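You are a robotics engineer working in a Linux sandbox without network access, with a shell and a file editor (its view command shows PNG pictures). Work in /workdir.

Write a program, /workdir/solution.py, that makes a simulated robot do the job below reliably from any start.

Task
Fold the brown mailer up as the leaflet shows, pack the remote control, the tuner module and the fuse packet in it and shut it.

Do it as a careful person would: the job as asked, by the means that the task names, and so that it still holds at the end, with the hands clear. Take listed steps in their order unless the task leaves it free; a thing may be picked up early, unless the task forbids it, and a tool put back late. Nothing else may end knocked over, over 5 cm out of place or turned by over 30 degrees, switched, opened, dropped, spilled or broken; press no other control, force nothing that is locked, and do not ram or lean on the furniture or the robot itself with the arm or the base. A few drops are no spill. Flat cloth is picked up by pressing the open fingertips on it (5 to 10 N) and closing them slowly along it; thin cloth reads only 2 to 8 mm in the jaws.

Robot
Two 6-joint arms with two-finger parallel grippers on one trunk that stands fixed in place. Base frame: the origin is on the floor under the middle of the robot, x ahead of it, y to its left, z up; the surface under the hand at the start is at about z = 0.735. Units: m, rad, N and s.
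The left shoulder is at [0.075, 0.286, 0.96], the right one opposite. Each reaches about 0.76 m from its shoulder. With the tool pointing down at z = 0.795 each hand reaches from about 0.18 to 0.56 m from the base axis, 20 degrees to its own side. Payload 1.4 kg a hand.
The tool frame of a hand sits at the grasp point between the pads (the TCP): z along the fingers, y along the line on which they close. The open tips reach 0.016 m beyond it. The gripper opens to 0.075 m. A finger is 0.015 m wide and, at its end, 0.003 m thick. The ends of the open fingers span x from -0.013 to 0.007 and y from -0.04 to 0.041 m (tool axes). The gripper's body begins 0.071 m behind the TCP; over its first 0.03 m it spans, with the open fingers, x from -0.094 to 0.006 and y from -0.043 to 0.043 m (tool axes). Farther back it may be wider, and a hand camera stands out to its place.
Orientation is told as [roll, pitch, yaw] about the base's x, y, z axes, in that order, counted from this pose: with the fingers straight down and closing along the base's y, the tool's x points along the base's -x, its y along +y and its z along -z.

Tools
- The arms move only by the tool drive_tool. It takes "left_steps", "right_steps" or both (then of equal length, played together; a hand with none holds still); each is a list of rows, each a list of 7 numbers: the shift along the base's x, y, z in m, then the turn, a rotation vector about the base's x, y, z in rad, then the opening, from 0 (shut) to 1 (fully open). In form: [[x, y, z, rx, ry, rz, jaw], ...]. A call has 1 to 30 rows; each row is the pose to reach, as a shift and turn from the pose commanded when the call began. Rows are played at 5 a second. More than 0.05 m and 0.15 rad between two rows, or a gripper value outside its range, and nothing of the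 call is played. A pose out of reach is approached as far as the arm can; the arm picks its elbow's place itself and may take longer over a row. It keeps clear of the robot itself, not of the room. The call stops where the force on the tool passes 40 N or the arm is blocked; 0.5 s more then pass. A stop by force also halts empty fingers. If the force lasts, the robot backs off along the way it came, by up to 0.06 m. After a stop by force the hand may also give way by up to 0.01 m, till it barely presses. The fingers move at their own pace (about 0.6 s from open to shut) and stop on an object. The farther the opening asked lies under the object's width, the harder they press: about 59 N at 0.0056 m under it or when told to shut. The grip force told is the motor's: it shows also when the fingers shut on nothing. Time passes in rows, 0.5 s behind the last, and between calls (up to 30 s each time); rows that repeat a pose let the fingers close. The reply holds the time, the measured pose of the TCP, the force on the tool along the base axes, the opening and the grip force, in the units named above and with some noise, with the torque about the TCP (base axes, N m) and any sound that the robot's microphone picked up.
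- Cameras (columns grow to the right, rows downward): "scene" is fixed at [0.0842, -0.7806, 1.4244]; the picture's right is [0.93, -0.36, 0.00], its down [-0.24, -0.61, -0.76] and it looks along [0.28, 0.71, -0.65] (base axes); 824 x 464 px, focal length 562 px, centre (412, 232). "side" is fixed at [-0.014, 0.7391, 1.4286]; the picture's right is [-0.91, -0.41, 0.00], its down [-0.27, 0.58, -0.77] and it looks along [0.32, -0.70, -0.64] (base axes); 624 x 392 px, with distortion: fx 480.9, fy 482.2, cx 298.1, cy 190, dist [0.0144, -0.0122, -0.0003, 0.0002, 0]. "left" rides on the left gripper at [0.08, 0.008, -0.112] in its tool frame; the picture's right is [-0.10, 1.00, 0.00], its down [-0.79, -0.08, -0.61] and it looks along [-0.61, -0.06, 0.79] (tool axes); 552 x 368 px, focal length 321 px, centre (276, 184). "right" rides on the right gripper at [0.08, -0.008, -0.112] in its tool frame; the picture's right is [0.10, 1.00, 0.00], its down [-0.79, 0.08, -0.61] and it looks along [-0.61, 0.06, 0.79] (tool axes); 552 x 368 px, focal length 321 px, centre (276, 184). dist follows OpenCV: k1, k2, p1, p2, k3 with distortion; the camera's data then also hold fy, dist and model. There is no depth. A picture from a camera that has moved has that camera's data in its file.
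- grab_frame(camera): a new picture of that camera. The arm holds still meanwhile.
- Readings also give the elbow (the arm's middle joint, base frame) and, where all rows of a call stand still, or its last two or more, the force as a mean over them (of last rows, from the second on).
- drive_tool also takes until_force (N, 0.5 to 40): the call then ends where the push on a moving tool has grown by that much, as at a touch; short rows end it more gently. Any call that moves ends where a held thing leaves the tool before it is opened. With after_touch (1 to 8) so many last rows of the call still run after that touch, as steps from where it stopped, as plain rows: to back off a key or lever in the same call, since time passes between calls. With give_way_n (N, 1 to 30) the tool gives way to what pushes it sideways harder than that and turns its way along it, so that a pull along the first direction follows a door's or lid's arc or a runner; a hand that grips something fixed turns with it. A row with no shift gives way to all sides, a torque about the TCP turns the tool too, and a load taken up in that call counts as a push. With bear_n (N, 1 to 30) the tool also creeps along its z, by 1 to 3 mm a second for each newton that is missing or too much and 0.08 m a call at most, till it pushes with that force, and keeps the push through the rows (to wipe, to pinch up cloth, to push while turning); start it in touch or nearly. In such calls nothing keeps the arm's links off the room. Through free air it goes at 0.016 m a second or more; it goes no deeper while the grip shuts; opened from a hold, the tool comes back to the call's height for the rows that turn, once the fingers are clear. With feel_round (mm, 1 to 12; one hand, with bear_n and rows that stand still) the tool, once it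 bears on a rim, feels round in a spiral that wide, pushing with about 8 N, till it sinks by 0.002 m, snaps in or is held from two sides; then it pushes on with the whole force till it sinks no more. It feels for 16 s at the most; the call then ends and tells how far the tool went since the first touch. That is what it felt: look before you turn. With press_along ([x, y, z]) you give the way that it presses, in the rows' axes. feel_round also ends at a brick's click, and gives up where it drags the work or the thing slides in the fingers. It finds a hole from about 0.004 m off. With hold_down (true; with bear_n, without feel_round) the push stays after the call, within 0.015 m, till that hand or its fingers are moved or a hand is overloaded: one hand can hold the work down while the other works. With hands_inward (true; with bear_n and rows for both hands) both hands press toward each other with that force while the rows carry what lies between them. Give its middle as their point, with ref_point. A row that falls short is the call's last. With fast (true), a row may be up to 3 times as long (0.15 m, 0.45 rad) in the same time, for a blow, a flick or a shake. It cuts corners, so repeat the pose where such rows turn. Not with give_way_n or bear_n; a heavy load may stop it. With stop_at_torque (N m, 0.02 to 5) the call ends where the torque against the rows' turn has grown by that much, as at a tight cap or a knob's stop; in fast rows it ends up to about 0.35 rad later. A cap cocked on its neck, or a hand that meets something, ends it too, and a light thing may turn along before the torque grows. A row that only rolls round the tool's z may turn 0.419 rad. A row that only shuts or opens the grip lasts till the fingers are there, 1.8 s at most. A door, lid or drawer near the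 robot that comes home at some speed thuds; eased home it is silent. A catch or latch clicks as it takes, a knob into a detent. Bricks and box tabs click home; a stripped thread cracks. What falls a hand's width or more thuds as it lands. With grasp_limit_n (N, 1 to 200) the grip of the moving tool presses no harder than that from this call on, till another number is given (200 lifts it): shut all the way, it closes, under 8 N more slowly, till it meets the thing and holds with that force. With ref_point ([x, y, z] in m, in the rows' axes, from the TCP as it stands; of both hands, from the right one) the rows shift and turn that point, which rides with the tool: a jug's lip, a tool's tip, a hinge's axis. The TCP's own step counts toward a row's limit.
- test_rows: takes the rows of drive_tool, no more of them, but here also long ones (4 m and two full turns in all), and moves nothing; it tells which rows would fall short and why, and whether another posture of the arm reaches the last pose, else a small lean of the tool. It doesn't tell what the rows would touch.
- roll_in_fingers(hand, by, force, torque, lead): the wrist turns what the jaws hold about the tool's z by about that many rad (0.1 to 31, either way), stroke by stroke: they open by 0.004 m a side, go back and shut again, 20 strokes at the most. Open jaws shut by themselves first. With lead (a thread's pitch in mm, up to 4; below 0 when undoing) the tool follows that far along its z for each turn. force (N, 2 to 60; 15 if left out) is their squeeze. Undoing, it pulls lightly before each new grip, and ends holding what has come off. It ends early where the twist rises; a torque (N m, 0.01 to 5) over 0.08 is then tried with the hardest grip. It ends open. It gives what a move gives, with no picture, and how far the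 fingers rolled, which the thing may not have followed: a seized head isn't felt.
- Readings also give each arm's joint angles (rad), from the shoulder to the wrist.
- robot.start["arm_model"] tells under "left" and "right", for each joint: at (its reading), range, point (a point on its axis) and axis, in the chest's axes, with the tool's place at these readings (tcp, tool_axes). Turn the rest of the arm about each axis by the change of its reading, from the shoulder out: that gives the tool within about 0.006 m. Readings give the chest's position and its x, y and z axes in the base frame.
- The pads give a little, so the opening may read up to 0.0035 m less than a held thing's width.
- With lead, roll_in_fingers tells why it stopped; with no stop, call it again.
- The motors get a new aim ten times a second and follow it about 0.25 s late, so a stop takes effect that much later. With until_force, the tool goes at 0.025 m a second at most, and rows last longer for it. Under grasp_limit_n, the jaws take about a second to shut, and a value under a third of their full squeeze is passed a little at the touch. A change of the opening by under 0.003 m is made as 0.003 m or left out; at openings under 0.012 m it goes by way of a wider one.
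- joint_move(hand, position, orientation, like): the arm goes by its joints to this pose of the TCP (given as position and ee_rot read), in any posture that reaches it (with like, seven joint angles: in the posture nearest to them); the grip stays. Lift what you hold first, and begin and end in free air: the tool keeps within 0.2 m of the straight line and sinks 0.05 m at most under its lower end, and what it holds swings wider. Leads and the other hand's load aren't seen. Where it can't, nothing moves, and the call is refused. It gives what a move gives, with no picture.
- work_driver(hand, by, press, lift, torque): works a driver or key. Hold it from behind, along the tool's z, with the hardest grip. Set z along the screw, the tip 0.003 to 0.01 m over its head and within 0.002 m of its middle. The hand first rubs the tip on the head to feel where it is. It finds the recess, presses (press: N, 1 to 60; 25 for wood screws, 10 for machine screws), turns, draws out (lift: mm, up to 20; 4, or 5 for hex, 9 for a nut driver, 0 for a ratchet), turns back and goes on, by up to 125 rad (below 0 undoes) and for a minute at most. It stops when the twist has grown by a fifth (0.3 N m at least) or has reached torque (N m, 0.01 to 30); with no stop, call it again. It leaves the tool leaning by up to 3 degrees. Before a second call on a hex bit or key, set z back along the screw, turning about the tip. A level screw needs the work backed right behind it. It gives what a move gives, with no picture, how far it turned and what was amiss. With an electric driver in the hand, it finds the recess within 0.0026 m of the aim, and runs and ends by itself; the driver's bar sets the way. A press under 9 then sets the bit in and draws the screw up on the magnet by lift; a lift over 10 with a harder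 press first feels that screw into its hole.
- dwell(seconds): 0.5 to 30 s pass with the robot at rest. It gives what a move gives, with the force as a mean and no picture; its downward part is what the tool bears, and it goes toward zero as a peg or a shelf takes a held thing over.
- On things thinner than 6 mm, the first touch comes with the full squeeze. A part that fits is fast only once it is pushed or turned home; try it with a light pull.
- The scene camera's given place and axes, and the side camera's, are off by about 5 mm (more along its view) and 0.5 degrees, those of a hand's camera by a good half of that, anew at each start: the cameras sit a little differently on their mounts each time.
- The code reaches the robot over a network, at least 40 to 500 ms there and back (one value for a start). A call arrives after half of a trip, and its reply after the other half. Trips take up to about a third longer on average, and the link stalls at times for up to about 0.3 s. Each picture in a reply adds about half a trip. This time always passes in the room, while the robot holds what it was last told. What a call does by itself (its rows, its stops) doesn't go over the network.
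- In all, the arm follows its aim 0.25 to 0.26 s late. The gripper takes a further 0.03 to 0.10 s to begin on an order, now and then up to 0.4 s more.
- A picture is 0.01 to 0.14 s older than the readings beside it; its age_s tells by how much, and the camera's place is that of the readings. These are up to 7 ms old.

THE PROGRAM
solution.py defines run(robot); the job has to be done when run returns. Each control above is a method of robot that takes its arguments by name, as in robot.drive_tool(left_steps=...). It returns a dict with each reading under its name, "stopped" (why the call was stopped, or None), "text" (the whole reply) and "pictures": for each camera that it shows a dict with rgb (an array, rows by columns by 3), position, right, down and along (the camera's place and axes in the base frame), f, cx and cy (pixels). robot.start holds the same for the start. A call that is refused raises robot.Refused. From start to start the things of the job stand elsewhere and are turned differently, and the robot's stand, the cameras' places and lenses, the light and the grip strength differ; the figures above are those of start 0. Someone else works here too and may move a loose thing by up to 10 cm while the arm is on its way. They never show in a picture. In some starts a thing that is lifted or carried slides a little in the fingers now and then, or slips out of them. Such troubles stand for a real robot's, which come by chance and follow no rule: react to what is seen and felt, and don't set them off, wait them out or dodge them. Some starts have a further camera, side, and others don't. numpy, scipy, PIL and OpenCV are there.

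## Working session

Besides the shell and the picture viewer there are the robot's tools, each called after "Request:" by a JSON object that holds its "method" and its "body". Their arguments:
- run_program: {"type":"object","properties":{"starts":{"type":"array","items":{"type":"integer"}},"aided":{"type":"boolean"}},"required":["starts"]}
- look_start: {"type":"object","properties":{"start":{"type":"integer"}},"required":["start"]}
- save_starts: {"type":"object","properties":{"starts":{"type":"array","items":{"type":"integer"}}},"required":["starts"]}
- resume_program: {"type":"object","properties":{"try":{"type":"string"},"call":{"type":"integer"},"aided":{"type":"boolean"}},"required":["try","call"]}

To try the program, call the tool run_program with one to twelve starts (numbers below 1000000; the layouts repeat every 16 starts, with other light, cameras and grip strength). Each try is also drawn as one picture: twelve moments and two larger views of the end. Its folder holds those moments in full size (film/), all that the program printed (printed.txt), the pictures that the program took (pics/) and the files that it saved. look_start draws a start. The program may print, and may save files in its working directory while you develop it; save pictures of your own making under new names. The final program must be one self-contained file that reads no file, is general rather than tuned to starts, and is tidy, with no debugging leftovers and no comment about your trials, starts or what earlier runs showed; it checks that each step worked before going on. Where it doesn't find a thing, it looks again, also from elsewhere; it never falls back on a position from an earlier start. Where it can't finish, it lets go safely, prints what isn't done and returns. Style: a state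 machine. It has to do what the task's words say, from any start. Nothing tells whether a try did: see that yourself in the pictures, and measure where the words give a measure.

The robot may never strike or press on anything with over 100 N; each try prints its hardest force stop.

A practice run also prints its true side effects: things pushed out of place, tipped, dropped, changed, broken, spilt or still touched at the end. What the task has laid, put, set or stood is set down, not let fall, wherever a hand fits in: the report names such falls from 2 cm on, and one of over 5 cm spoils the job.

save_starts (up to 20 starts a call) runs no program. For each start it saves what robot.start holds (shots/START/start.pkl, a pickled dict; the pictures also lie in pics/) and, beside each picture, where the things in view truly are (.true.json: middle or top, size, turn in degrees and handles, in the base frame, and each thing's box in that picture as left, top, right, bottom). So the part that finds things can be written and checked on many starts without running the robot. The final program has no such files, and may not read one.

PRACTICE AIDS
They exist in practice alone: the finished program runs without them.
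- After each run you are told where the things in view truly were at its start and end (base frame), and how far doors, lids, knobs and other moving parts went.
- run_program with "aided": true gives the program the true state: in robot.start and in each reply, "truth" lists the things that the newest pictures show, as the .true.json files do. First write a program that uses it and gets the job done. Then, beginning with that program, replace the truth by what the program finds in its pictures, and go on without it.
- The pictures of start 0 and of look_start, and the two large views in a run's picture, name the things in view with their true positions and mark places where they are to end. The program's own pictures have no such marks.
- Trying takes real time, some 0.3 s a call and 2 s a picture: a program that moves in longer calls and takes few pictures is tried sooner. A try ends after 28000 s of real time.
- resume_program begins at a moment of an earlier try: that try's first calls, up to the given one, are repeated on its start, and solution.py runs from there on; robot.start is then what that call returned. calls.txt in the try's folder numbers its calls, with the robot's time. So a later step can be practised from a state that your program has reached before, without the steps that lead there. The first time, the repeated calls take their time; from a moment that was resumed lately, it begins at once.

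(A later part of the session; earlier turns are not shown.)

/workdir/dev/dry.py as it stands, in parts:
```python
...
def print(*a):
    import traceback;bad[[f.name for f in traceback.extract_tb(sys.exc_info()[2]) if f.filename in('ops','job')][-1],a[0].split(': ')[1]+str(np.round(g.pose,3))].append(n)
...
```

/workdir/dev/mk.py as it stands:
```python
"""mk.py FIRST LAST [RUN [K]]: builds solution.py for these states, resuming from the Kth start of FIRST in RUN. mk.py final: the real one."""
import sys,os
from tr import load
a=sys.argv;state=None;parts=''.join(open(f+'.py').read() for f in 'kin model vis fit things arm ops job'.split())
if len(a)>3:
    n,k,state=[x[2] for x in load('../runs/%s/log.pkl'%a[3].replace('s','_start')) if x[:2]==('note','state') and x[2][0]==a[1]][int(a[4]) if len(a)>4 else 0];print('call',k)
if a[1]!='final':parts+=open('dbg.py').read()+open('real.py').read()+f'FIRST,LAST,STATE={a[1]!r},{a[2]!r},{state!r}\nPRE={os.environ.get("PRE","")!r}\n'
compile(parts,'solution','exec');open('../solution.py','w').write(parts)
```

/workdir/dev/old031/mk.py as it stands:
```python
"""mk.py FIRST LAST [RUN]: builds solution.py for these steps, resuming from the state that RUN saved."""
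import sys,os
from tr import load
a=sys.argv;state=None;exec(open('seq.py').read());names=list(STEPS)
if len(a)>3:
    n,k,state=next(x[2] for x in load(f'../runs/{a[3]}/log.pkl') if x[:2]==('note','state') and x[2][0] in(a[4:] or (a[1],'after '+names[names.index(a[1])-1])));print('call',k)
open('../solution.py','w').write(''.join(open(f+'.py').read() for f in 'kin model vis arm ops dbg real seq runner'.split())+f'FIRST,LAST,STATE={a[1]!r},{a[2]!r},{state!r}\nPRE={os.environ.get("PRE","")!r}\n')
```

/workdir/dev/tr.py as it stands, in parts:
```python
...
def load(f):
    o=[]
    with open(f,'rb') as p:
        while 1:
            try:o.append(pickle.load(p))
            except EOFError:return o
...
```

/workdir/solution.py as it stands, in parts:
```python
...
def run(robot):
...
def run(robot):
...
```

```bash
cd /workdir/dev && cat job.py; cat real.py dbg.py sm.py lg.sh
```

```text
# ---------------------------------------------------------------- the state machine
class Job(Folding, Packing, Closing):
    """Each state skips what is done already, checks its own work and names the state that follows."""

    def __init__(self, rig):
        super().__init__(rig)
        self.near, self.far = HANDS
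        self.packed = 0

    def measure(self):
        if not self.rig.calibrate():
            raise Trouble("the flat mailer was not seen clearly")
        self.park(HANDS, 0)
        self.see()
        return "place_blank"

    def place_blank(self):
        """A blank that is too far off is drawn near till its front edge is clear of the board's, which would stop the finger."""
        x, y, _ = self.rig.pose
        self.near, self.far = HANDS if y > 0 else HANDS[::-1]
        if x < 0.347:
            self.slide(min(0.035, 0.355 - x))
        elif x > 0.398:
            self.slide(min(-0.038, 0.39 - x))
        return "crease_sides"

    def crease_sides(self):
        for hand, x in ((self.near, 40), (self.far, 58)):
            ear = hand + " back ear"
            if self.angles[ear] < 70 or self.bend(hand) < 18:
                self.hold(OTHER[hand], x, 50)
                self.see()
                if self.angles[ear] < 70:
                    self.back_ear(hand)
                self.pry_side(hand)
                self.park(OTHER[hand])
            if self.angles[ear] < 70 or self.bend(hand) < 18:
                raise Trouble(f"the {hand} side is not creased")
        return "front_up"

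    def front_up(self):
        for least in (63, 63, 50):
            if self.angles["front"] > least:
                return "front_ears_in"
            self.hold(self.near, 58, 29, 38, 25)
            self.see()
            self.front_wall(self.far)
            self.overfold_front(self.far)
            self.park(self.near)
        raise Trouble("the front wall does not stay up")

    def front_ears_in(self):
        for hand in (self.near, self.far):
            if self.angles[hand + " front ear"] < 76:
                self.see({"front": 74}, 6)
                self.pinch_front(OTHER[hand])
                self.see({"front": 86}, 4)
                self.front_ear(hand)
                self.let_go(OTHER[hand], 0.04)
            if self.angles[hand + " front ear"] < 76:
                raise Trouble(f"the {hand} front ear does not stay in")
        return "first_side"

    def first_side(self):
        self.see({"front": 74, "left front ear": 88, "right front ear": 88}, 12)
        for hand in HANDS:
            self.spread_ears(hand)
        self.raise_back()
        self.span(self.far)
        self.let_go(self.near)
        self.see({"front": 88, "back": 88, self.near + " back ear": 80, self.near + " front ear": 88}, 12)
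        if min(self.angles["front"], self.angles["back"]) < 80:
            raise Trouble("the long walls are not held upright")
        self.close_side(self.near)
        return "second_side"

    def second_side(self):
        if self.rig.arms[self.near].parked:
            self.go(self.near, Way(at(0, 97, 95), across(4, 34), 0.04, speed=0.25, swing=True), Way(at(14, 94, 28)),
                    self.astride(3, 16), self.astride(10, 16))
        else:
            self.let_go(self.far)
        self.see({self.far + " front ear": 85, self.far + " back ear": 80})
        self.close_side(self.far)
        self.fast |= {"front", "back"}
        self.angles.update({"front": 90, "back": 90})
        return "release"

    def release(self):
        """Presses the first side wall fully home, lets go and sets the tray where both hands reach its lid."""
        if not self.rig.arms[self.near].parked:
            self.go(self.near, self.astride(28, 16, 5), self.astride(28, 16, 4), self.astride(3, 16))
            self.go(HANDS, Way(at(14, 94, 22), gap=0.04, rows=3), Way(at(0, 97, 95), across(4, 34)))
        self.park(HANDS)
        self.see()
        if np.hypot(self.rig.pose[0] - LID_X, self.rig.pose[1] / 2.4) > 0.015 or abs(self.rig.pose[2]) > 0.1:
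            self.centre()
        return "pack"

    def pack(self):
        """Packs the next thing on top of those before it."""
        level, name = self.packed, list(THINGS)[self.packed]
        grasp = self.pick(name)
        if grasp:
            self.carry_in(*grasp)
            self.lay(grasp[0], name, level, grasp[1])
        else:
            self.park(HANDS, 0)
            if name not in self.carried or not self.in_tray(name, level):
                raise Trouble(f"the {name} is not found within reach")
        self.straighten(name, level)
        self.packed += 1
        return "pack" if self.packed < len(THINGS) else "bend_wings"

    def bend_flap(self):
        for force in (5.5, 6, 6.5):
            if self.angles["flap"] < 48 or self.angles["lid"] > 12:
                self.crease_flap(self.near, force)
        if self.angles["flap"] < 30:
            raise Trouble("the flap does not keep its bend")
        return "shut"

    def bend_wings(self):
        if min(self.angles[hand + " wing"] for hand in HANDS) < 35:
            self.crease_wings()
        for _ in range(3):
            if min(self.angles[hand + " wing"] for hand in HANDS) < 35:
                raise Trouble("a wing does not keep its bend")
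            hands = [hand for hand in HANDS if self.angles[hand + " wing"] < 85]
            if hands:
                self.flatten_wings(hands)
        return "bend_flap"

    def shut(self):
        if self.angles["lid"] < 35:
            self.tuck(self.near)
        for _ in range(2):
            if 72 < self.angles["lid"] < 88.5:
                self.press_lid(self.near)
        if self.angles["lid"] < 86:
            raise Trouble("the lid does not stay shut")
        if min(self.angles[name] for name in LID) < 55:
            raise Trouble("the flap or a wing has stayed outside")
        return "done"

    def clear(self, aside=0.0):
        """Sets a held thing down, lets go of the mailer and draws both hands back."""
        if self.held:
            (hand, name, spot), self.held = self.held, None
            if self.rig.arms[hand].gap_read > THINGS[name][0] - 0.0045:
                self.go(hand, Way(self.rig.at(hand)[0] * [1, 1, 0] + 0.1 * Z), Way(spot.p + 0.1 * Z, spot.R, swing=True),
                        Way(spot.p + 0.015 * Z), Way(spot.p + 0.002 * Z, speed=0.03), Way(gap=0.075, rows=3))
        self.rig.move({hand: [Way(rows=3), Way(gap=max(arm.gap, 0.03), rows=3)] for hand, arm in self.rig.arms.items()})
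        self.park(HANDS, 90, aside)
        if not self.fast:
            self.angles.update({"front": min(self.angles["front"], 74), "back": min(self.angles["back"], 44)})

    def work(self, state="measure"):
        """Runs the states, each again after a trouble; gives the state that could not be finished, or "done"."""
        troubles = 0
        while state != "done" and troubles < TRIES:
            try:
                if troubles:
                    self.clear(at(25 * (troubles - 1), 0, 0))
                    if state != "measure":
                        self.see(dict(self.angles), 12)
                state, troubles = getattr(self, state)(), 0
            except (Trouble, self.rig.robot.Refused) as trouble:
                print(f"{STATES[state]}: {trouble}")
                troubles += 1
        return state


TRIES = 4
STATES = {"measure": "finding the mailer", "place_blank": "bringing it within reach",
          "crease_sides": "creasing the side flaps", "front_up": "raising the front wall",
          "front_ears_in": "turning the front ears in", "first_side": "raising the back wall and locking one side wall",
          "second_side": "locking the other side wall", "release": "setting the tray straight", "pack": "packing the three things",
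          "bend_wings": "bending the lid's wings", "bend_flap": "bending the tuck flap", "shut": "shutting the lid"}


def run(robot):
    job = Job(Rig(robot))
    state = job.work()
    if state != "done":
        try:
            job.clear()
        except (Trouble, robot.Refused) as trouble:
            print("The hands could not be drawn back:", trouble)
        print("Not done:", "; ".join(list(STATES.values())[list(STATES).index(state):]))


import inspect,traceback,base64,builtins
class Stop(Exception):pass
def short(k):return ''.join(w[0] for w in k.split()) if ' ' in k else k
_Fit=Fit
def Fit(views,expected,spread):
    cams=[(v.name,v.C,v.R,v.grey) for v in views];f=_Fit(views,expected,spread);r=SPY;g=RIG
    if AIDED:r.dwell(seconds=.5)
    st=[x.function for x in inspect.stack()[2:4]];true=f.figures.copy()
    if AIDED:
        if not hasattr(g,'offset'):g.offset=g.pose-r.pose()
        p=r.pose()+g.offset;true=np.array([p[0]*1e3,p[1]*1e3,np.degrees(p[2])]+[r.fresh[k]['now'] if k in r.fresh else f.figures[i+3] for i,k in enumerate(FIGURES[3:])])
    else:r.T.update({k:{'now':a} for k,a in zip(FIGURES[3:],true[3:])})
    e=f.figures-true
    r.say(st[0],'(%.0f,%.0f,%.0f)'%tuple(true[:3]),r.angles(),*['q%.2f'%f.quality]*int(f.quality<.68),*['?%s%+.0f'%(short(FIGURES[k]),e[k]) for k in range(19) if abs(e[k])>(3.5,3.5,1.5,3,5)[min(k,4)]])
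    r.dump('see',dict(tag=st[0],fresh=list(r.fresh),true=true,expected=expected,spread=spread,got=f.figures,cams=cams,arms={h:(a.q,a.heading,a.errors,a.gap_read) for h,a in g.arms.items()},pose=np.array([*true[:2]/1e3,np.radians(true[2])])))
    return f
_look=Rig.look
def look(s,c):v=_look(s,c);v.name=c;return v
Rig.look=look
_find=find_thing
def find_thing(views,name,centre,reach,**lim):
    f=_find(views,name,centre,reach,**lim);t=SPY.T.get(name)
    SPY.dump('find',dict(name=name,centre=centre,reach=reach,lim=lim,cams=[(v.name,v.C,v.R,v.grey,np.packbits(v.free>.5)) for v in views],got=f))
    SPY.say('find',name[:4],reach[1],f and (mm(f[0][:2]-t['centre'][:2]-RIG.offset[:2])+'%.0f'%((np.degrees(f[1])-t['yaw'])%180-90) if t else '')+' at'+mm(f[0][:2]-RIG.pose[:2]));return f
def print(*a,**k):
    if 'file' in k:builtins.print(*a,**k)
    else:SPY.say('TROUBLE',*a,[f.name for f in traceback.extract_tb(__import__('sys').exc_info()[2])][2:5])
def run(robot):
    global SPY,RIG,AIDED
    r=SPY=Spy(robot);AIDED='truth' in robot.start
    if STATE:
        g=RIG=Rig.__new__(Rig);g.robot=r;j=Job(g);A,G,JJ,r.T,r.n=pickle.loads(base64.b64decode(STATE));g.__dict__.update(G);j.__dict__.update(JJ);g.arms={};r.angles()
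        for h in HANDS:g.arms[h]=Arm.__new__(Arm);g.arms[h].__dict__.update(A[h])
    else:g=RIG=Rig(r);j=Job(g)
    names=list(STATES)
    def wrap(n,f):
        def state(s):
            r.dump('state',(n,r.n,base64.b64encode(pickle.dumps(({h:a.__dict__ for h,a in g.arms.items()},{k:v for k,v in g.__dict__.items() if k not in('robot','arms')},{k:v for k,v in j.__dict__.items() if k not in('rig','go')},r.T,r.n))).decode()))
            if n=='place_blank':r.say('cal',[(len(a.sights),round(a.misfit)) for a in g.arms.values()],list(g.greys)[2:])
            if names.index(n)>names.index(LAST):raise Stop
            r.say('==',n,r.n);return f(s)
        return state
    exec(PRE,globals(),dict(r=r,g=g,j=j))
    for n in names:setattr(Job,n,wrap(n,getattr(Job,n)))
    try:r.say('END',j.work(FIRST))
    except Stop:r.say('END stop')
    except Exception:r.say('CRASH',traceback.format_exc()[-500:])


import pickle,time
SHORT={'front wall':'front','back wall':'back','lid':'lid','tuck flap':'flap'}
for h in HANDS: SHORT.update({h+' front ear':h+' front ear',h+' back ear':h+' back ear',h+' lid wing':h+' wing',h+' outer wall':h+' outer',h+' wall top':h+' top',h+' inner wall':h+' inner'})
class Spy:
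    """Development wrapper: logs every call with the truth."""
    verbose=False
    def __init__(s,robot,f=None):
        s._r=robot;s.start=robot.start;s.Refused=robot.Refused;s.f=f or open('log.txt','w');s.p=None if f else open('log.pkl','wb');s.T={};s.t=0;s.n=0;s._see(robot.start);s.shown={}
        s._d('start',{},robot.start)
    def _d(s,*x):
        if s.p: pickle.dump(x,s.p);s.p.flush()
    def _see(s,r):
        s.fresh={SHORT.get(t['name'].replace('brown mailer ',''),t['name']):t for t in r.get('truth',[])};s.T.update(s.fresh);s.t=r.get('t',s.t)
    def __getattr__(s,n):
        def f(**k):
            s.n+=1;r=getattr(s._r,n)(**k);s._see(r);s._d(n,k,r)
            if n not in('grab_frame','test_rows'):
                ex=[l for l in r['text'].split('\n') if not l.startswith(('t:','left_','right_','chest','stop')) and 'allow a turn' not in l]
                if s.verbose: s.say('   ',s.angles(),*[h[0]+mm(np.array(r[h+'_contact_force'])/1e3)+'%.0f'%(r[h+'_finger_gap']*1e3) for h in HANDS])
                if ex or r['stopped']: s.say('!',r['stopped'] or '',*ex)
            return r
        return f
    def say(s,*a): print('%.0f'%s.t,*a,file=s.f,flush=True)
    def dump(s,tag,x): s._d('note',tag,x)
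    def angles(s):
        o=[]
        for k,t in s.T.items():
            if 'now' in t and abs(t['now']-s.shown.get(k,0))>2.5: s.shown[k]=t['now'];o.append((''.join(w[0] for w in k.split()) if ' ' in k else k)+'=%.0f'%t['now'])
        return ' '.join(o)
    def pose(s): b=s.T['brown mailer'];return np.array([*b['centre'][:2],np.radians((b['yaw']+180)%180-90)])
def mm(v): return '('+','.join('%.0f'%(x*1e3) for x in v)+')'
def note(g,tag):
    r=g.robot;p=r.pose();b=r.T['brown mailer']
    r.say(tag,*[h[0]+mm(g.at(h)[0]-g.at(h,True)[0])+'F()' for h in HANDS],mm([*p[:2],b['centre'][2]-.747]),'%.0f'%np.degrees(p[2]),r.angles())
"""sm.py RUN: one line per start with the telling values."""
import sys,glob,re
for d in sorted(glob.glob(f'/workdir/runs/{sys.argv[1]}_start*')):
    L=[l.split() for l in open(d+'/log.txt')];S={};o=[];T={}
    def vals(tag,*keys):return '/'.join(','.join(s.get(k,'0') for k in keys) for t,s in H if t==tag)
    H=[]
    for l in L:
        if len(l)<2:continue
        S.update(x.split('=') for x in l[2:] if re.fullmatch(r'[a-z]+=-?\d+',x));H.append((l[1],dict(S)))
        if l[1]=='==':T[l[2]]=float(l[0])
    n=lambda t:sum(h[0]==t for h in H);txt=open(d+'/log.txt').read()
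    print(d.split('start')[-1],'S' if "'side'" in txt else '-','be%d ps%d'%(n('back_ear'),n('pry_side')),'fw',vals('front_wall','front'),'>',vals('overfold_front','front'),'fe',vals('front_ear','lfe','rfe').split('/')[-1],'rb',vals('raise_back','back','front','lfe','rfe'),
      'ts',*['%.0f'%(T[b]-T[a]) for a,b in(('first_side','second_side'),('second_side','release')) if b in T],'top',vals('release','lt','rt'),'w',vals('flatten_wings','lw','rw'),'fl',vals('crease_flap','lid','flap'),'tk',vals('tuck','lid','flap'),'pl%d'%n('press_lid'),'T%d'%n('TROUBLE'),'F%d'%txt.count('passed its limit'),'q',min(re.findall(r' q(0\.\d+)',txt),default=''),L[-1][-1][:12])
# lg.sh RUN [lines] [pattern]: compact logs of all starts of a run
for d in /workdir/runs/$(echo $1 | sed 's/s/_start/; s/^[0-9]*$/&*/'); do echo "-- $(basename $d)"; sed -E 's/\(the readings.*//; s/; the commanded pose is now the measured one//; s/stopped in //; s/the force on the tool passed its limit at//; s/the held thing left the tool/left/' $d/log.txt | grep -v '==' | grep -vE '^[0-9]+ [a-z_]+ \([^)]*\) $' | grep -E "${3:-.}" | tail -n ${2:-99} | cut -c1-220; done
```

```bash
cd /workdir/dev && sh lg.sh 039s79 40 | tail -32; echo; grep -h -o -E '^[0-9]+ [a-z_]+ .* q0\.6[0-4]' ../runs/039_start*/log.txt | awk '{print $2,$NF}' | sort | uniq -c
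```

```text
341 ! row 8 (left hand): left
354 !  heard: click, click
363 second_side (409,-1,-2) lfe=90 lo=90 rfe=74 lt=91 li=90 lbe=90
378 lift_side (409,-1,-2) ro=3
387 ! row 9 (right hand): left
394 ! row 22 (right hand): left
401 !  heard: click, click
416 release (410,-1,-2) rfe=90 ro=90 rt=90 ri=90 rbe=90
416 find remo 0.56 (2,-3)-1 at(66,406)
425 find remo 0.11 (-0,5)-1 at(63,415)
436 ! row 5 (left hand): left
439 TROUBLE packing the three things: the remote control is not squarely in the jaws ['pack', 'carry_in', 'check_held']
450 find remo 0.56 (2,-1)-2 at(-9,207)
456 find remo 0.11 (-1,2)0 at(-12,210)
462 ! row 1 (left hand): left
465 TROUBLE packing the three things: the remote control is not squarely in the jaws ['pack', 'carry_in', 'check_held']
475 find remo 0.56 (1,0)-1 at(-10,208)
481 find remo 0.11 (-1,3)-1 at(-12,211)
502 find remo 0.07 (-0,3)0 at(6,4)
502 find tune 0.56 (-5,4)-0 at(212,-306)
510 find tune 0.11 (-5,1)-0 at(212,-309)
532 find tune 0.07 (-1,7)-1 at(3,-1)
532 find fuse 0.56 None
538 find fuse 0.56 (-9,-2)0 at(38,-317)
548 find fuse 0.11 (-5,-1)-2 at(42,-316)
571 find fuse 0.07 (0,1)1 at(5,1)
599 crease_wings (403,0,-1) lw=51 rw=51
615 flatten_wings (404,0,-1) lw=92 rw=91
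637 crease_flap (402,1,-2) flap=66
644 tuck (402,1,-2) lid=5 flap=127
661 tuck (402,2,-2) lid=91 flap=88 q0.62 ?lw-22
661 END done

      1 lift_side q0.60
      1 tuck q0.62
      2 tuck q0.63
      2 tuck q0.64
```

```bash
cd /workdir/dev && cat tr.py mv.py; ls ../runs/039_start79; cat ../runs/039_start79/printed.txt | head
```

```text
import pickle,glob,sys,numpy as np
from kin import *
np.set_printoptions(precision=0,suppress=True,linewidth=200)
def load(f):
    o=[]
    with open(f,'rb') as p:
        while 1:
            try:o.append(pickle.load(p))
            except EOFError:return o
def calls(d):
    cmd={};q={}
    for n,k,r in load(d+'/log.pkl'):
        if n in('note','grab_frame','test_rows'):continue
        new={h:joints_from_reading(h,r[h+'_joint angles']) for h in HANDS}
        if n=='joint_move': cmd[k['hand']]=(np.array(k['position']),Rot.from_euler('xyz',k['orientation']).as_matrix()@DOWN)
        if n=='drive_tool':
            for h in HANDS:
                if h+'_steps' in k:
                    p0,R0=cmd[h];P=[(p0+s[:3],rexp(s[3:6])@R0) for s in k[h+'_steps']]
                    bad=r['stopped'] or 'out of reach' in r['text']
                    if not bad: yield h,q[h],np.array([ik(h,*cmd[h])]+[ik(h,*x) for x in P]),new[h],r
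                    cmd[h]=fk(h,new[h]) if bad else P[-1]
        q=new
if __name__=='__main__':
  for d in sys.argv[1:]:
    for h,q0,C,q1,r in calls(d):
        pts,ax,p,R=chain(h,q1)
        print('%3.0f'%r['t'],h[0],'cmd-q',(C[-1]-q1)*1e3,'last',(C[-1]-C[-2])*1e3,'moved',(q1-q0)*1e3,'g',gravity_torque(pts,ax,R)[1:5]*10,'z%.0f'%((p[2]-.761)*1e3),np.array(r['left_contact_force']),np.array(r['left_position'])*1e3)
"""mv.py RUN:t ...: the pictures of the look nearest to these times, one row each."""
from tr import *
rows=[];C={}
for a in sys.argv[1:]:
    d,T=a.split(':');d=d.replace('s','_start');P=[];t=0
    for n,k,r in C.setdefault(d,load('../runs/'+d+'/log.pkl')):
        if n=='grab_frame':P.append((t,k['camera'],r['pictures'][k['camera']]['rgb']))
        elif n!='note':t=r.get('t') or t
    row=[]
    for cam in('scene','left','right'):
        t,c,im=min((p for p in P if p[1]==cam),key=lambda p:abs(p[0]+1.5-float(T)))
        im=cv2.resize(im[60:360,190:640] if cam=='scene' else im,(420,280),interpolation=cv2.INTER_AREA)[...,::-1];im=np.clip(im*(215/np.percentile(im,97)),0,255).astype(np.uint8).copy();cv2.putText(im,'%s %.0f %s'%(d[9:],t,c),(4,14),0,.5,(0,255,255),1);row.append(im)
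    rows.append(np.hstack(row))
cv2.imwrite('../v.png',np.vstack(rows))
calls.txt
film
film.png
log.pkl
log.txt
pics
printed.txt
solution.py
```

```bash
cd /workdir/dev && python3 - <<'E'
from tr import *
for n,k,r in load('../runs/039_start79/log.pkl'):
    if n in('note','grab_frame','start'):continue
    if 424<r.get('t',0)<500 and n=='drive_tool' and 'left_steps' in k:
        T=[t for t in r.get('truth',[]) if 'remote' in t['name']]
        print('%.1f'%r['t'],len(k['left_steps']),'cmdgap %.1f'%(k['left_steps'][-1][6]*75),'gap %.1f'%(r['left_finger_gap']*1e3),'F',r['left_gripper_force'],'z %.0f'%(r['left_position'][2]*1e3),(r['stopped'] or '')[:70],[l for l in r['text'].split('\n') if 'heard' in l],T and np.array(T[0]['centre'])*1e3)
E
grep -c 'left the tool' ../runs/03[689]_start*/log.txt | head -0; grep -h -E 'TROUBLE' ../runs/03[689]_start*/log.txt | cut -c1-150
```

```text
424.7 16 cmdgap 75.0 gap 74.5 F 0.1 z 840  [] [466. 417. 754.]
429.7 16 cmdgap 34.0 gap 41.3 F 57.3 z 786  [] [468. 422. 778.]
434.3 19 cmdgap 34.0 gap 41.3 F 57.4 z 864  [] [373. 284. 861.]
436.1 11 cmdgap 34.0 gap 34.5 F 0.0 z 861 stopped in row 5 (left hand): the held thing left the tool; the comman [] [392. 216. 754.]
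438.7 9 cmdgap 34.0 gap 34.5 F 0.1 z 856  [] [392. 216. 754.]
440.8 7 cmdgap 34.0 gap 34.5 F 0.0 z 856  [] [392. 216. 754.]
444.8 16 cmdgap 75.0 gap 75.0 F 0.0 z 942  [] [392. 216. 754.]
454.8 3 cmdgap 75.0 gap 75.0 F 0.2 z 905  [] [392. 216. 754.]
456.3 4 cmdgap 75.0 gap 75.0 F 0.1 z 823  [] [392. 216. 754.]
461.4 16 cmdgap 34.0 gap 41.5 F 0.3 z 787  [] [391. 216. 754.]
462.2 7 cmdgap 34.0 gap 34.5 F 0.1 z 789 stopped in row 1 (left hand): the held thing left the tool; the comman [] [391. 216. 754.]
464.8 9 cmdgap 34.0 gap 34.5 F 0.0 z 868  [] [391. 216. 754.]
467.0 7 cmdgap 34.0 gap 34.5 F 0.0 z 868  [] [391. 216. 754.]
469.9 11 cmdgap 75.0 gap 75.0 F 0.0 z 940  [] [391. 216. 754.]
479.8 3 cmdgap 75.0 gap 75.0 F 0.0 z 905  [] [391. 216. 754.]
481.3 4 cmdgap 75.0 gap 75.0 F 0.1 z 822  [] [391. 216. 754.]
485.9 15 cmdgap 34.0 gap 41.3 F 57.0 z 786  [] [388. 216. 777.]
488.1 7 cmdgap 34.0 gap 41.3 F 57.3 z 866  [] [371. 284. 859.]
491.1 11 cmdgap 34.0 gap 41.3 F 57.3 z 847  [] [390.   9. 841.]
493.9 10 cmdgap 34.0 gap 41.3 F 57.2 z 765  [] [407.   9. 761.]
497.1 12 cmdgap 50.0 gap 50.3 F 0.0 z 873  [] [404.  11. 757.]
499.2 7 cmdgap 75.0 gap 75.0 F 0.0 z 945  [] [404.  11. 757.]
431 TROUBLE raising the back wall and locking one side wall: stopped in row 1 (left hand): the arm was blocked ['first_side', 'close_side', 'roll_side
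459 TROUBLE raising the back wall and locking one side wall: the mailer is not to be made out []
483 TROUBLE raising the back wall and locking one side wall: the mailer is not to be made out []
508 TROUBLE raising the back wall and locking one side wall: the mailer is not to be made out []
485 TROUBLE packing the three things: the remote control is not squarely in the jaws ['pack', 'pick', 'check_held']
331 TROUBLE raising the back wall and locking one side wall: the long walls are not held upright ['first_side']
510 TROUBLE bending the tuck flap: stopped in row 1 (right hand): the arm was blocked (hand on something outside) ['bend_flap', 'crease_flap', 'go']
542 TROUBLE bending the tuck flap: stopped in row 1 (right hand): the arm was blocked (hand on something outside) ['bend_flap', 'crease_flap', 'go']
429 TROUBLE packing the three things: the tuner module is not squarely in the jaws ['pack', 'pick', 'check_held']
530 TROUBLE packing the three things: the remote control is not squarely in the jaws ['pack', 'carry_in', 'check_held']
209 TROUBLE raising the front wall: the front wall does not stay up ['front_up']
242 TROUBLE raising the front wall: the front wall does not stay up ['front_up']
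276 TROUBLE raising the front wall: the front wall does not stay up ['front_up']
309 TROUBLE raising the front wall: the front wall does not stay up ['front_up']
439 TROUBLE packing the three things: the remote control is not squarely in the jaws ['pack', 'carry_in', 'check_held']
465 TROUBLE packing the three things: the remote control is not squarely in the jaws ['pack', 'carry_in', 'check_held']
452 TROUBLE packing the three things: the tuner module is not squarely in the jaws ['pack', 'pick', 'check_held']
```

```bash
cd /workdir/dev && cat ed.py && grep -h -c '0.07 None' ../runs/03[89]_start*/log.txt | tr '\n' ' '; grep -h '0.07 None' ../runs/03[89]_start*/log.txt; cat > rp.py <<'E'
"""rp.py RUNsSTART [noside]: replays a logged try through ../solution.py and tells the first call that differs."""
import sys,importlib.util,time
from tr import load,np
spec=importlib.util.spec_from_file_location('sol','../solution.py');S=importlib.util.module_from_spec(spec);spec.loader.exec_module(S)
L=[x for x in load('../runs/%s/log.pkl'%sys.argv[1].replace('s','_start')) if x[0] not in('note','dwell')]
class R:
    Refused=type('Refused',(Exception,),{});i=0;worst=0
    start=L[0][2]
    def __getattr__(s,n):
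        def f(**k):
            s.i+=1;m,K,r=L[s.i]
            same=m==n and set(k)==set(K) and all(k[a]==K[a] if isinstance(k[a],str) else np.shape(k[a])==np.shape(K[a]) and np.allclose(k[a],K[a],atol=1e-4) for a in k)
            if not same:print(sys.argv[1],'DIFFERS at call',s.i,'t',r.get('t'),n,m);import traceback;print([f.name for f in traceback.extract_stack()][2:-1]);sys.exit()
            return r
        return f
r=R();r.start.pop('truth',None)
if len(sys.argv)>2:r.start['pictures'].pop('side',None)
t=time.time();S.run(r);print(sys.argv[1],'same',r.i,'of',len(L)-1,'calls, %.0f s'%(time.time()-t))
E
python3 mk.py final && (python3 rp.py 039s79 n & python3 rp.py 039s89 n; wait); awk 'length>120' ../solution.py | wc -l
```

```text
"""put('name', text): replaces a method in ops.py, or adds it at the end."""
import re
def put(text,f='/workdir/dev/ops.py'):
    s=open(f).read()
    for m in re.split(r'(?m)^(?=    def )',text.strip('\n')+'\n')[1:]:
        name=re.match(r'    def (\w+)',m).group(1);m=m.rstrip('\n')+'\n'
        k=re.search(r'(?ms)^    def %s\(.*?(?=\n    def |\n\n\S|\Z)'%name,s)
        s=s[:k.start()]+m+s[k.end():] if k else s.rstrip('\n')+'\n\n'+m
    open(f,'w').write(s)
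def sub(a,b,f='/workdir/dev/ops.py'):
    s=open(f).read();assert a in s,a;open(f,'w').write(s.replace(a,b))
0 0 0 0 0 0 0 0 0 0 0 0 0 0 0 0 0 0 0 0 1 0 0 0 496 find tune 0.07 None
039s89 DIFFERS at call 29 t 36.3 drive_tool drive_tool
['work', 'crease_sides', 'hold', 'go', 'move', 'play']
packing the three things: the remote control is not squarely in the jaws
packing the three things: the remote control is not squarely in the jaws
039s79 same 290 of 290 calls, 18 s
35
```

```bash
cd /workdir/dev && for s in 72 75 76 80 81 82 83 85 90 106; do echo $s; done | xargs -P2 -I{} python3 rp.py 039s{} n 2>&1 | grep -E 'same|DIFF'
```

```text
039s75 DIFFERS at call 37 t 70.1 drive_tool drive_tool
039s72 DIFFERS at call 62 t 166.8 drive_tool drive_tool
039s76 same 254 of 254 calls, 20 s
039s80 same 259 of 259 calls, 19 s
039s82 DIFFERS at call 32 t 47.6 drive_tool drive_tool
039s81 DIFFERS at call 29 t 34.8 drive_tool drive_tool
039s85 DIFFERS at call 42 t 69.6 drive_tool drive_tool
039s90 DIFFERS at call 29 t 50.3 drive_tool drive_tool
039s106 DIFFERS at call 24 t 35.2 drive_tool drive_tool
039s83 same 296 of 296 calls, 19 s
```

```bash
cd /workdir/dev && cat > rp.py <<'E'
"""rp.py FILE RUNsSTART [noside]: replays a logged try through FILE; prints how far the calls keep their shape and a hash of them."""
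import sys,importlib.util,hashlib
from tr import load,np
spec=importlib.util.spec_from_file_location('sol',sys.argv[1]);S=importlib.util.module_from_spec(spec);spec.loader.exec_module(S)
L=[x for x in load('../runs/%s/log.pkl'%sys.argv[2].replace('s','_start')) if x[0] not in('note','dwell')];H=hashlib.md5()
def end(w):print(sys.argv[2],w,r.i,'of',len(L)-1,'worst %.4f'%r.worst,H.hexdigest()[:6]);sys.exit()
class R:
    Refused=type('Refused',(Exception,),{});i=0;worst=0
    start=L[0][2]
    def __getattr__(s,n):
        def f(**k):
            s.i+=1;m,K,r=L[min(s.i,len(L)-1)]
            if m!=n or set(k)!=set(K) or k.get('camera')!=K.get('camera'):end('DIFFERS')
            for a in k:
                if a.endswith('steps'):
                    H.update(np.round(k[a],5).tobytes())
                    if np.shape(k[a])==np.shape(K[a]):s.worst=max(s.worst,np.abs(np.subtract(k[a],K[a])).max())
            return r
        return f
r=R();r.start.pop('truth',None)
if len(sys.argv)>3:r.start['pictures'].pop('side',None)
S.print=lambda *a:0;S.run(r);end('whole')
E
cp ../solution.py /tmp/old.py; for s in 72 75 76 79 80 81 82 83 85 89 90 106; do echo $s; done | xargs -P2 -I{} python3 rp.py /tmp/old.py 039s{} n 2>&1 | sort | tee /tmp/old.txt
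```

```text
039s106 whole 257 of 257 worst 0.0632 9d1160
039s72 whole 261 of 261 worst 0.0556 f8158c
039s75 whole 260 of 260 worst 0.0424 51706f
039s76 whole 254 of 254 worst 0.0000 60b543
039s79 whole 290 of 290 worst 0.0000 9ea3d6
039s80 whole 259 of 259 worst 0.0000 c2e773
039s81 whole 275 of 275 worst 0.0642 32eb26
039s82 whole 270 of 270 worst 0.0610 e3e882
039s83 whole 296 of 296 worst 0.0000 36b5e8
039s85 whole 253 of 253 worst 0.0610 c05548
039s89 whole 270 of 270 worst 0.0711 8b0fc8
039s90 whole 258 of 258 worst 0.0587 838c1c
```

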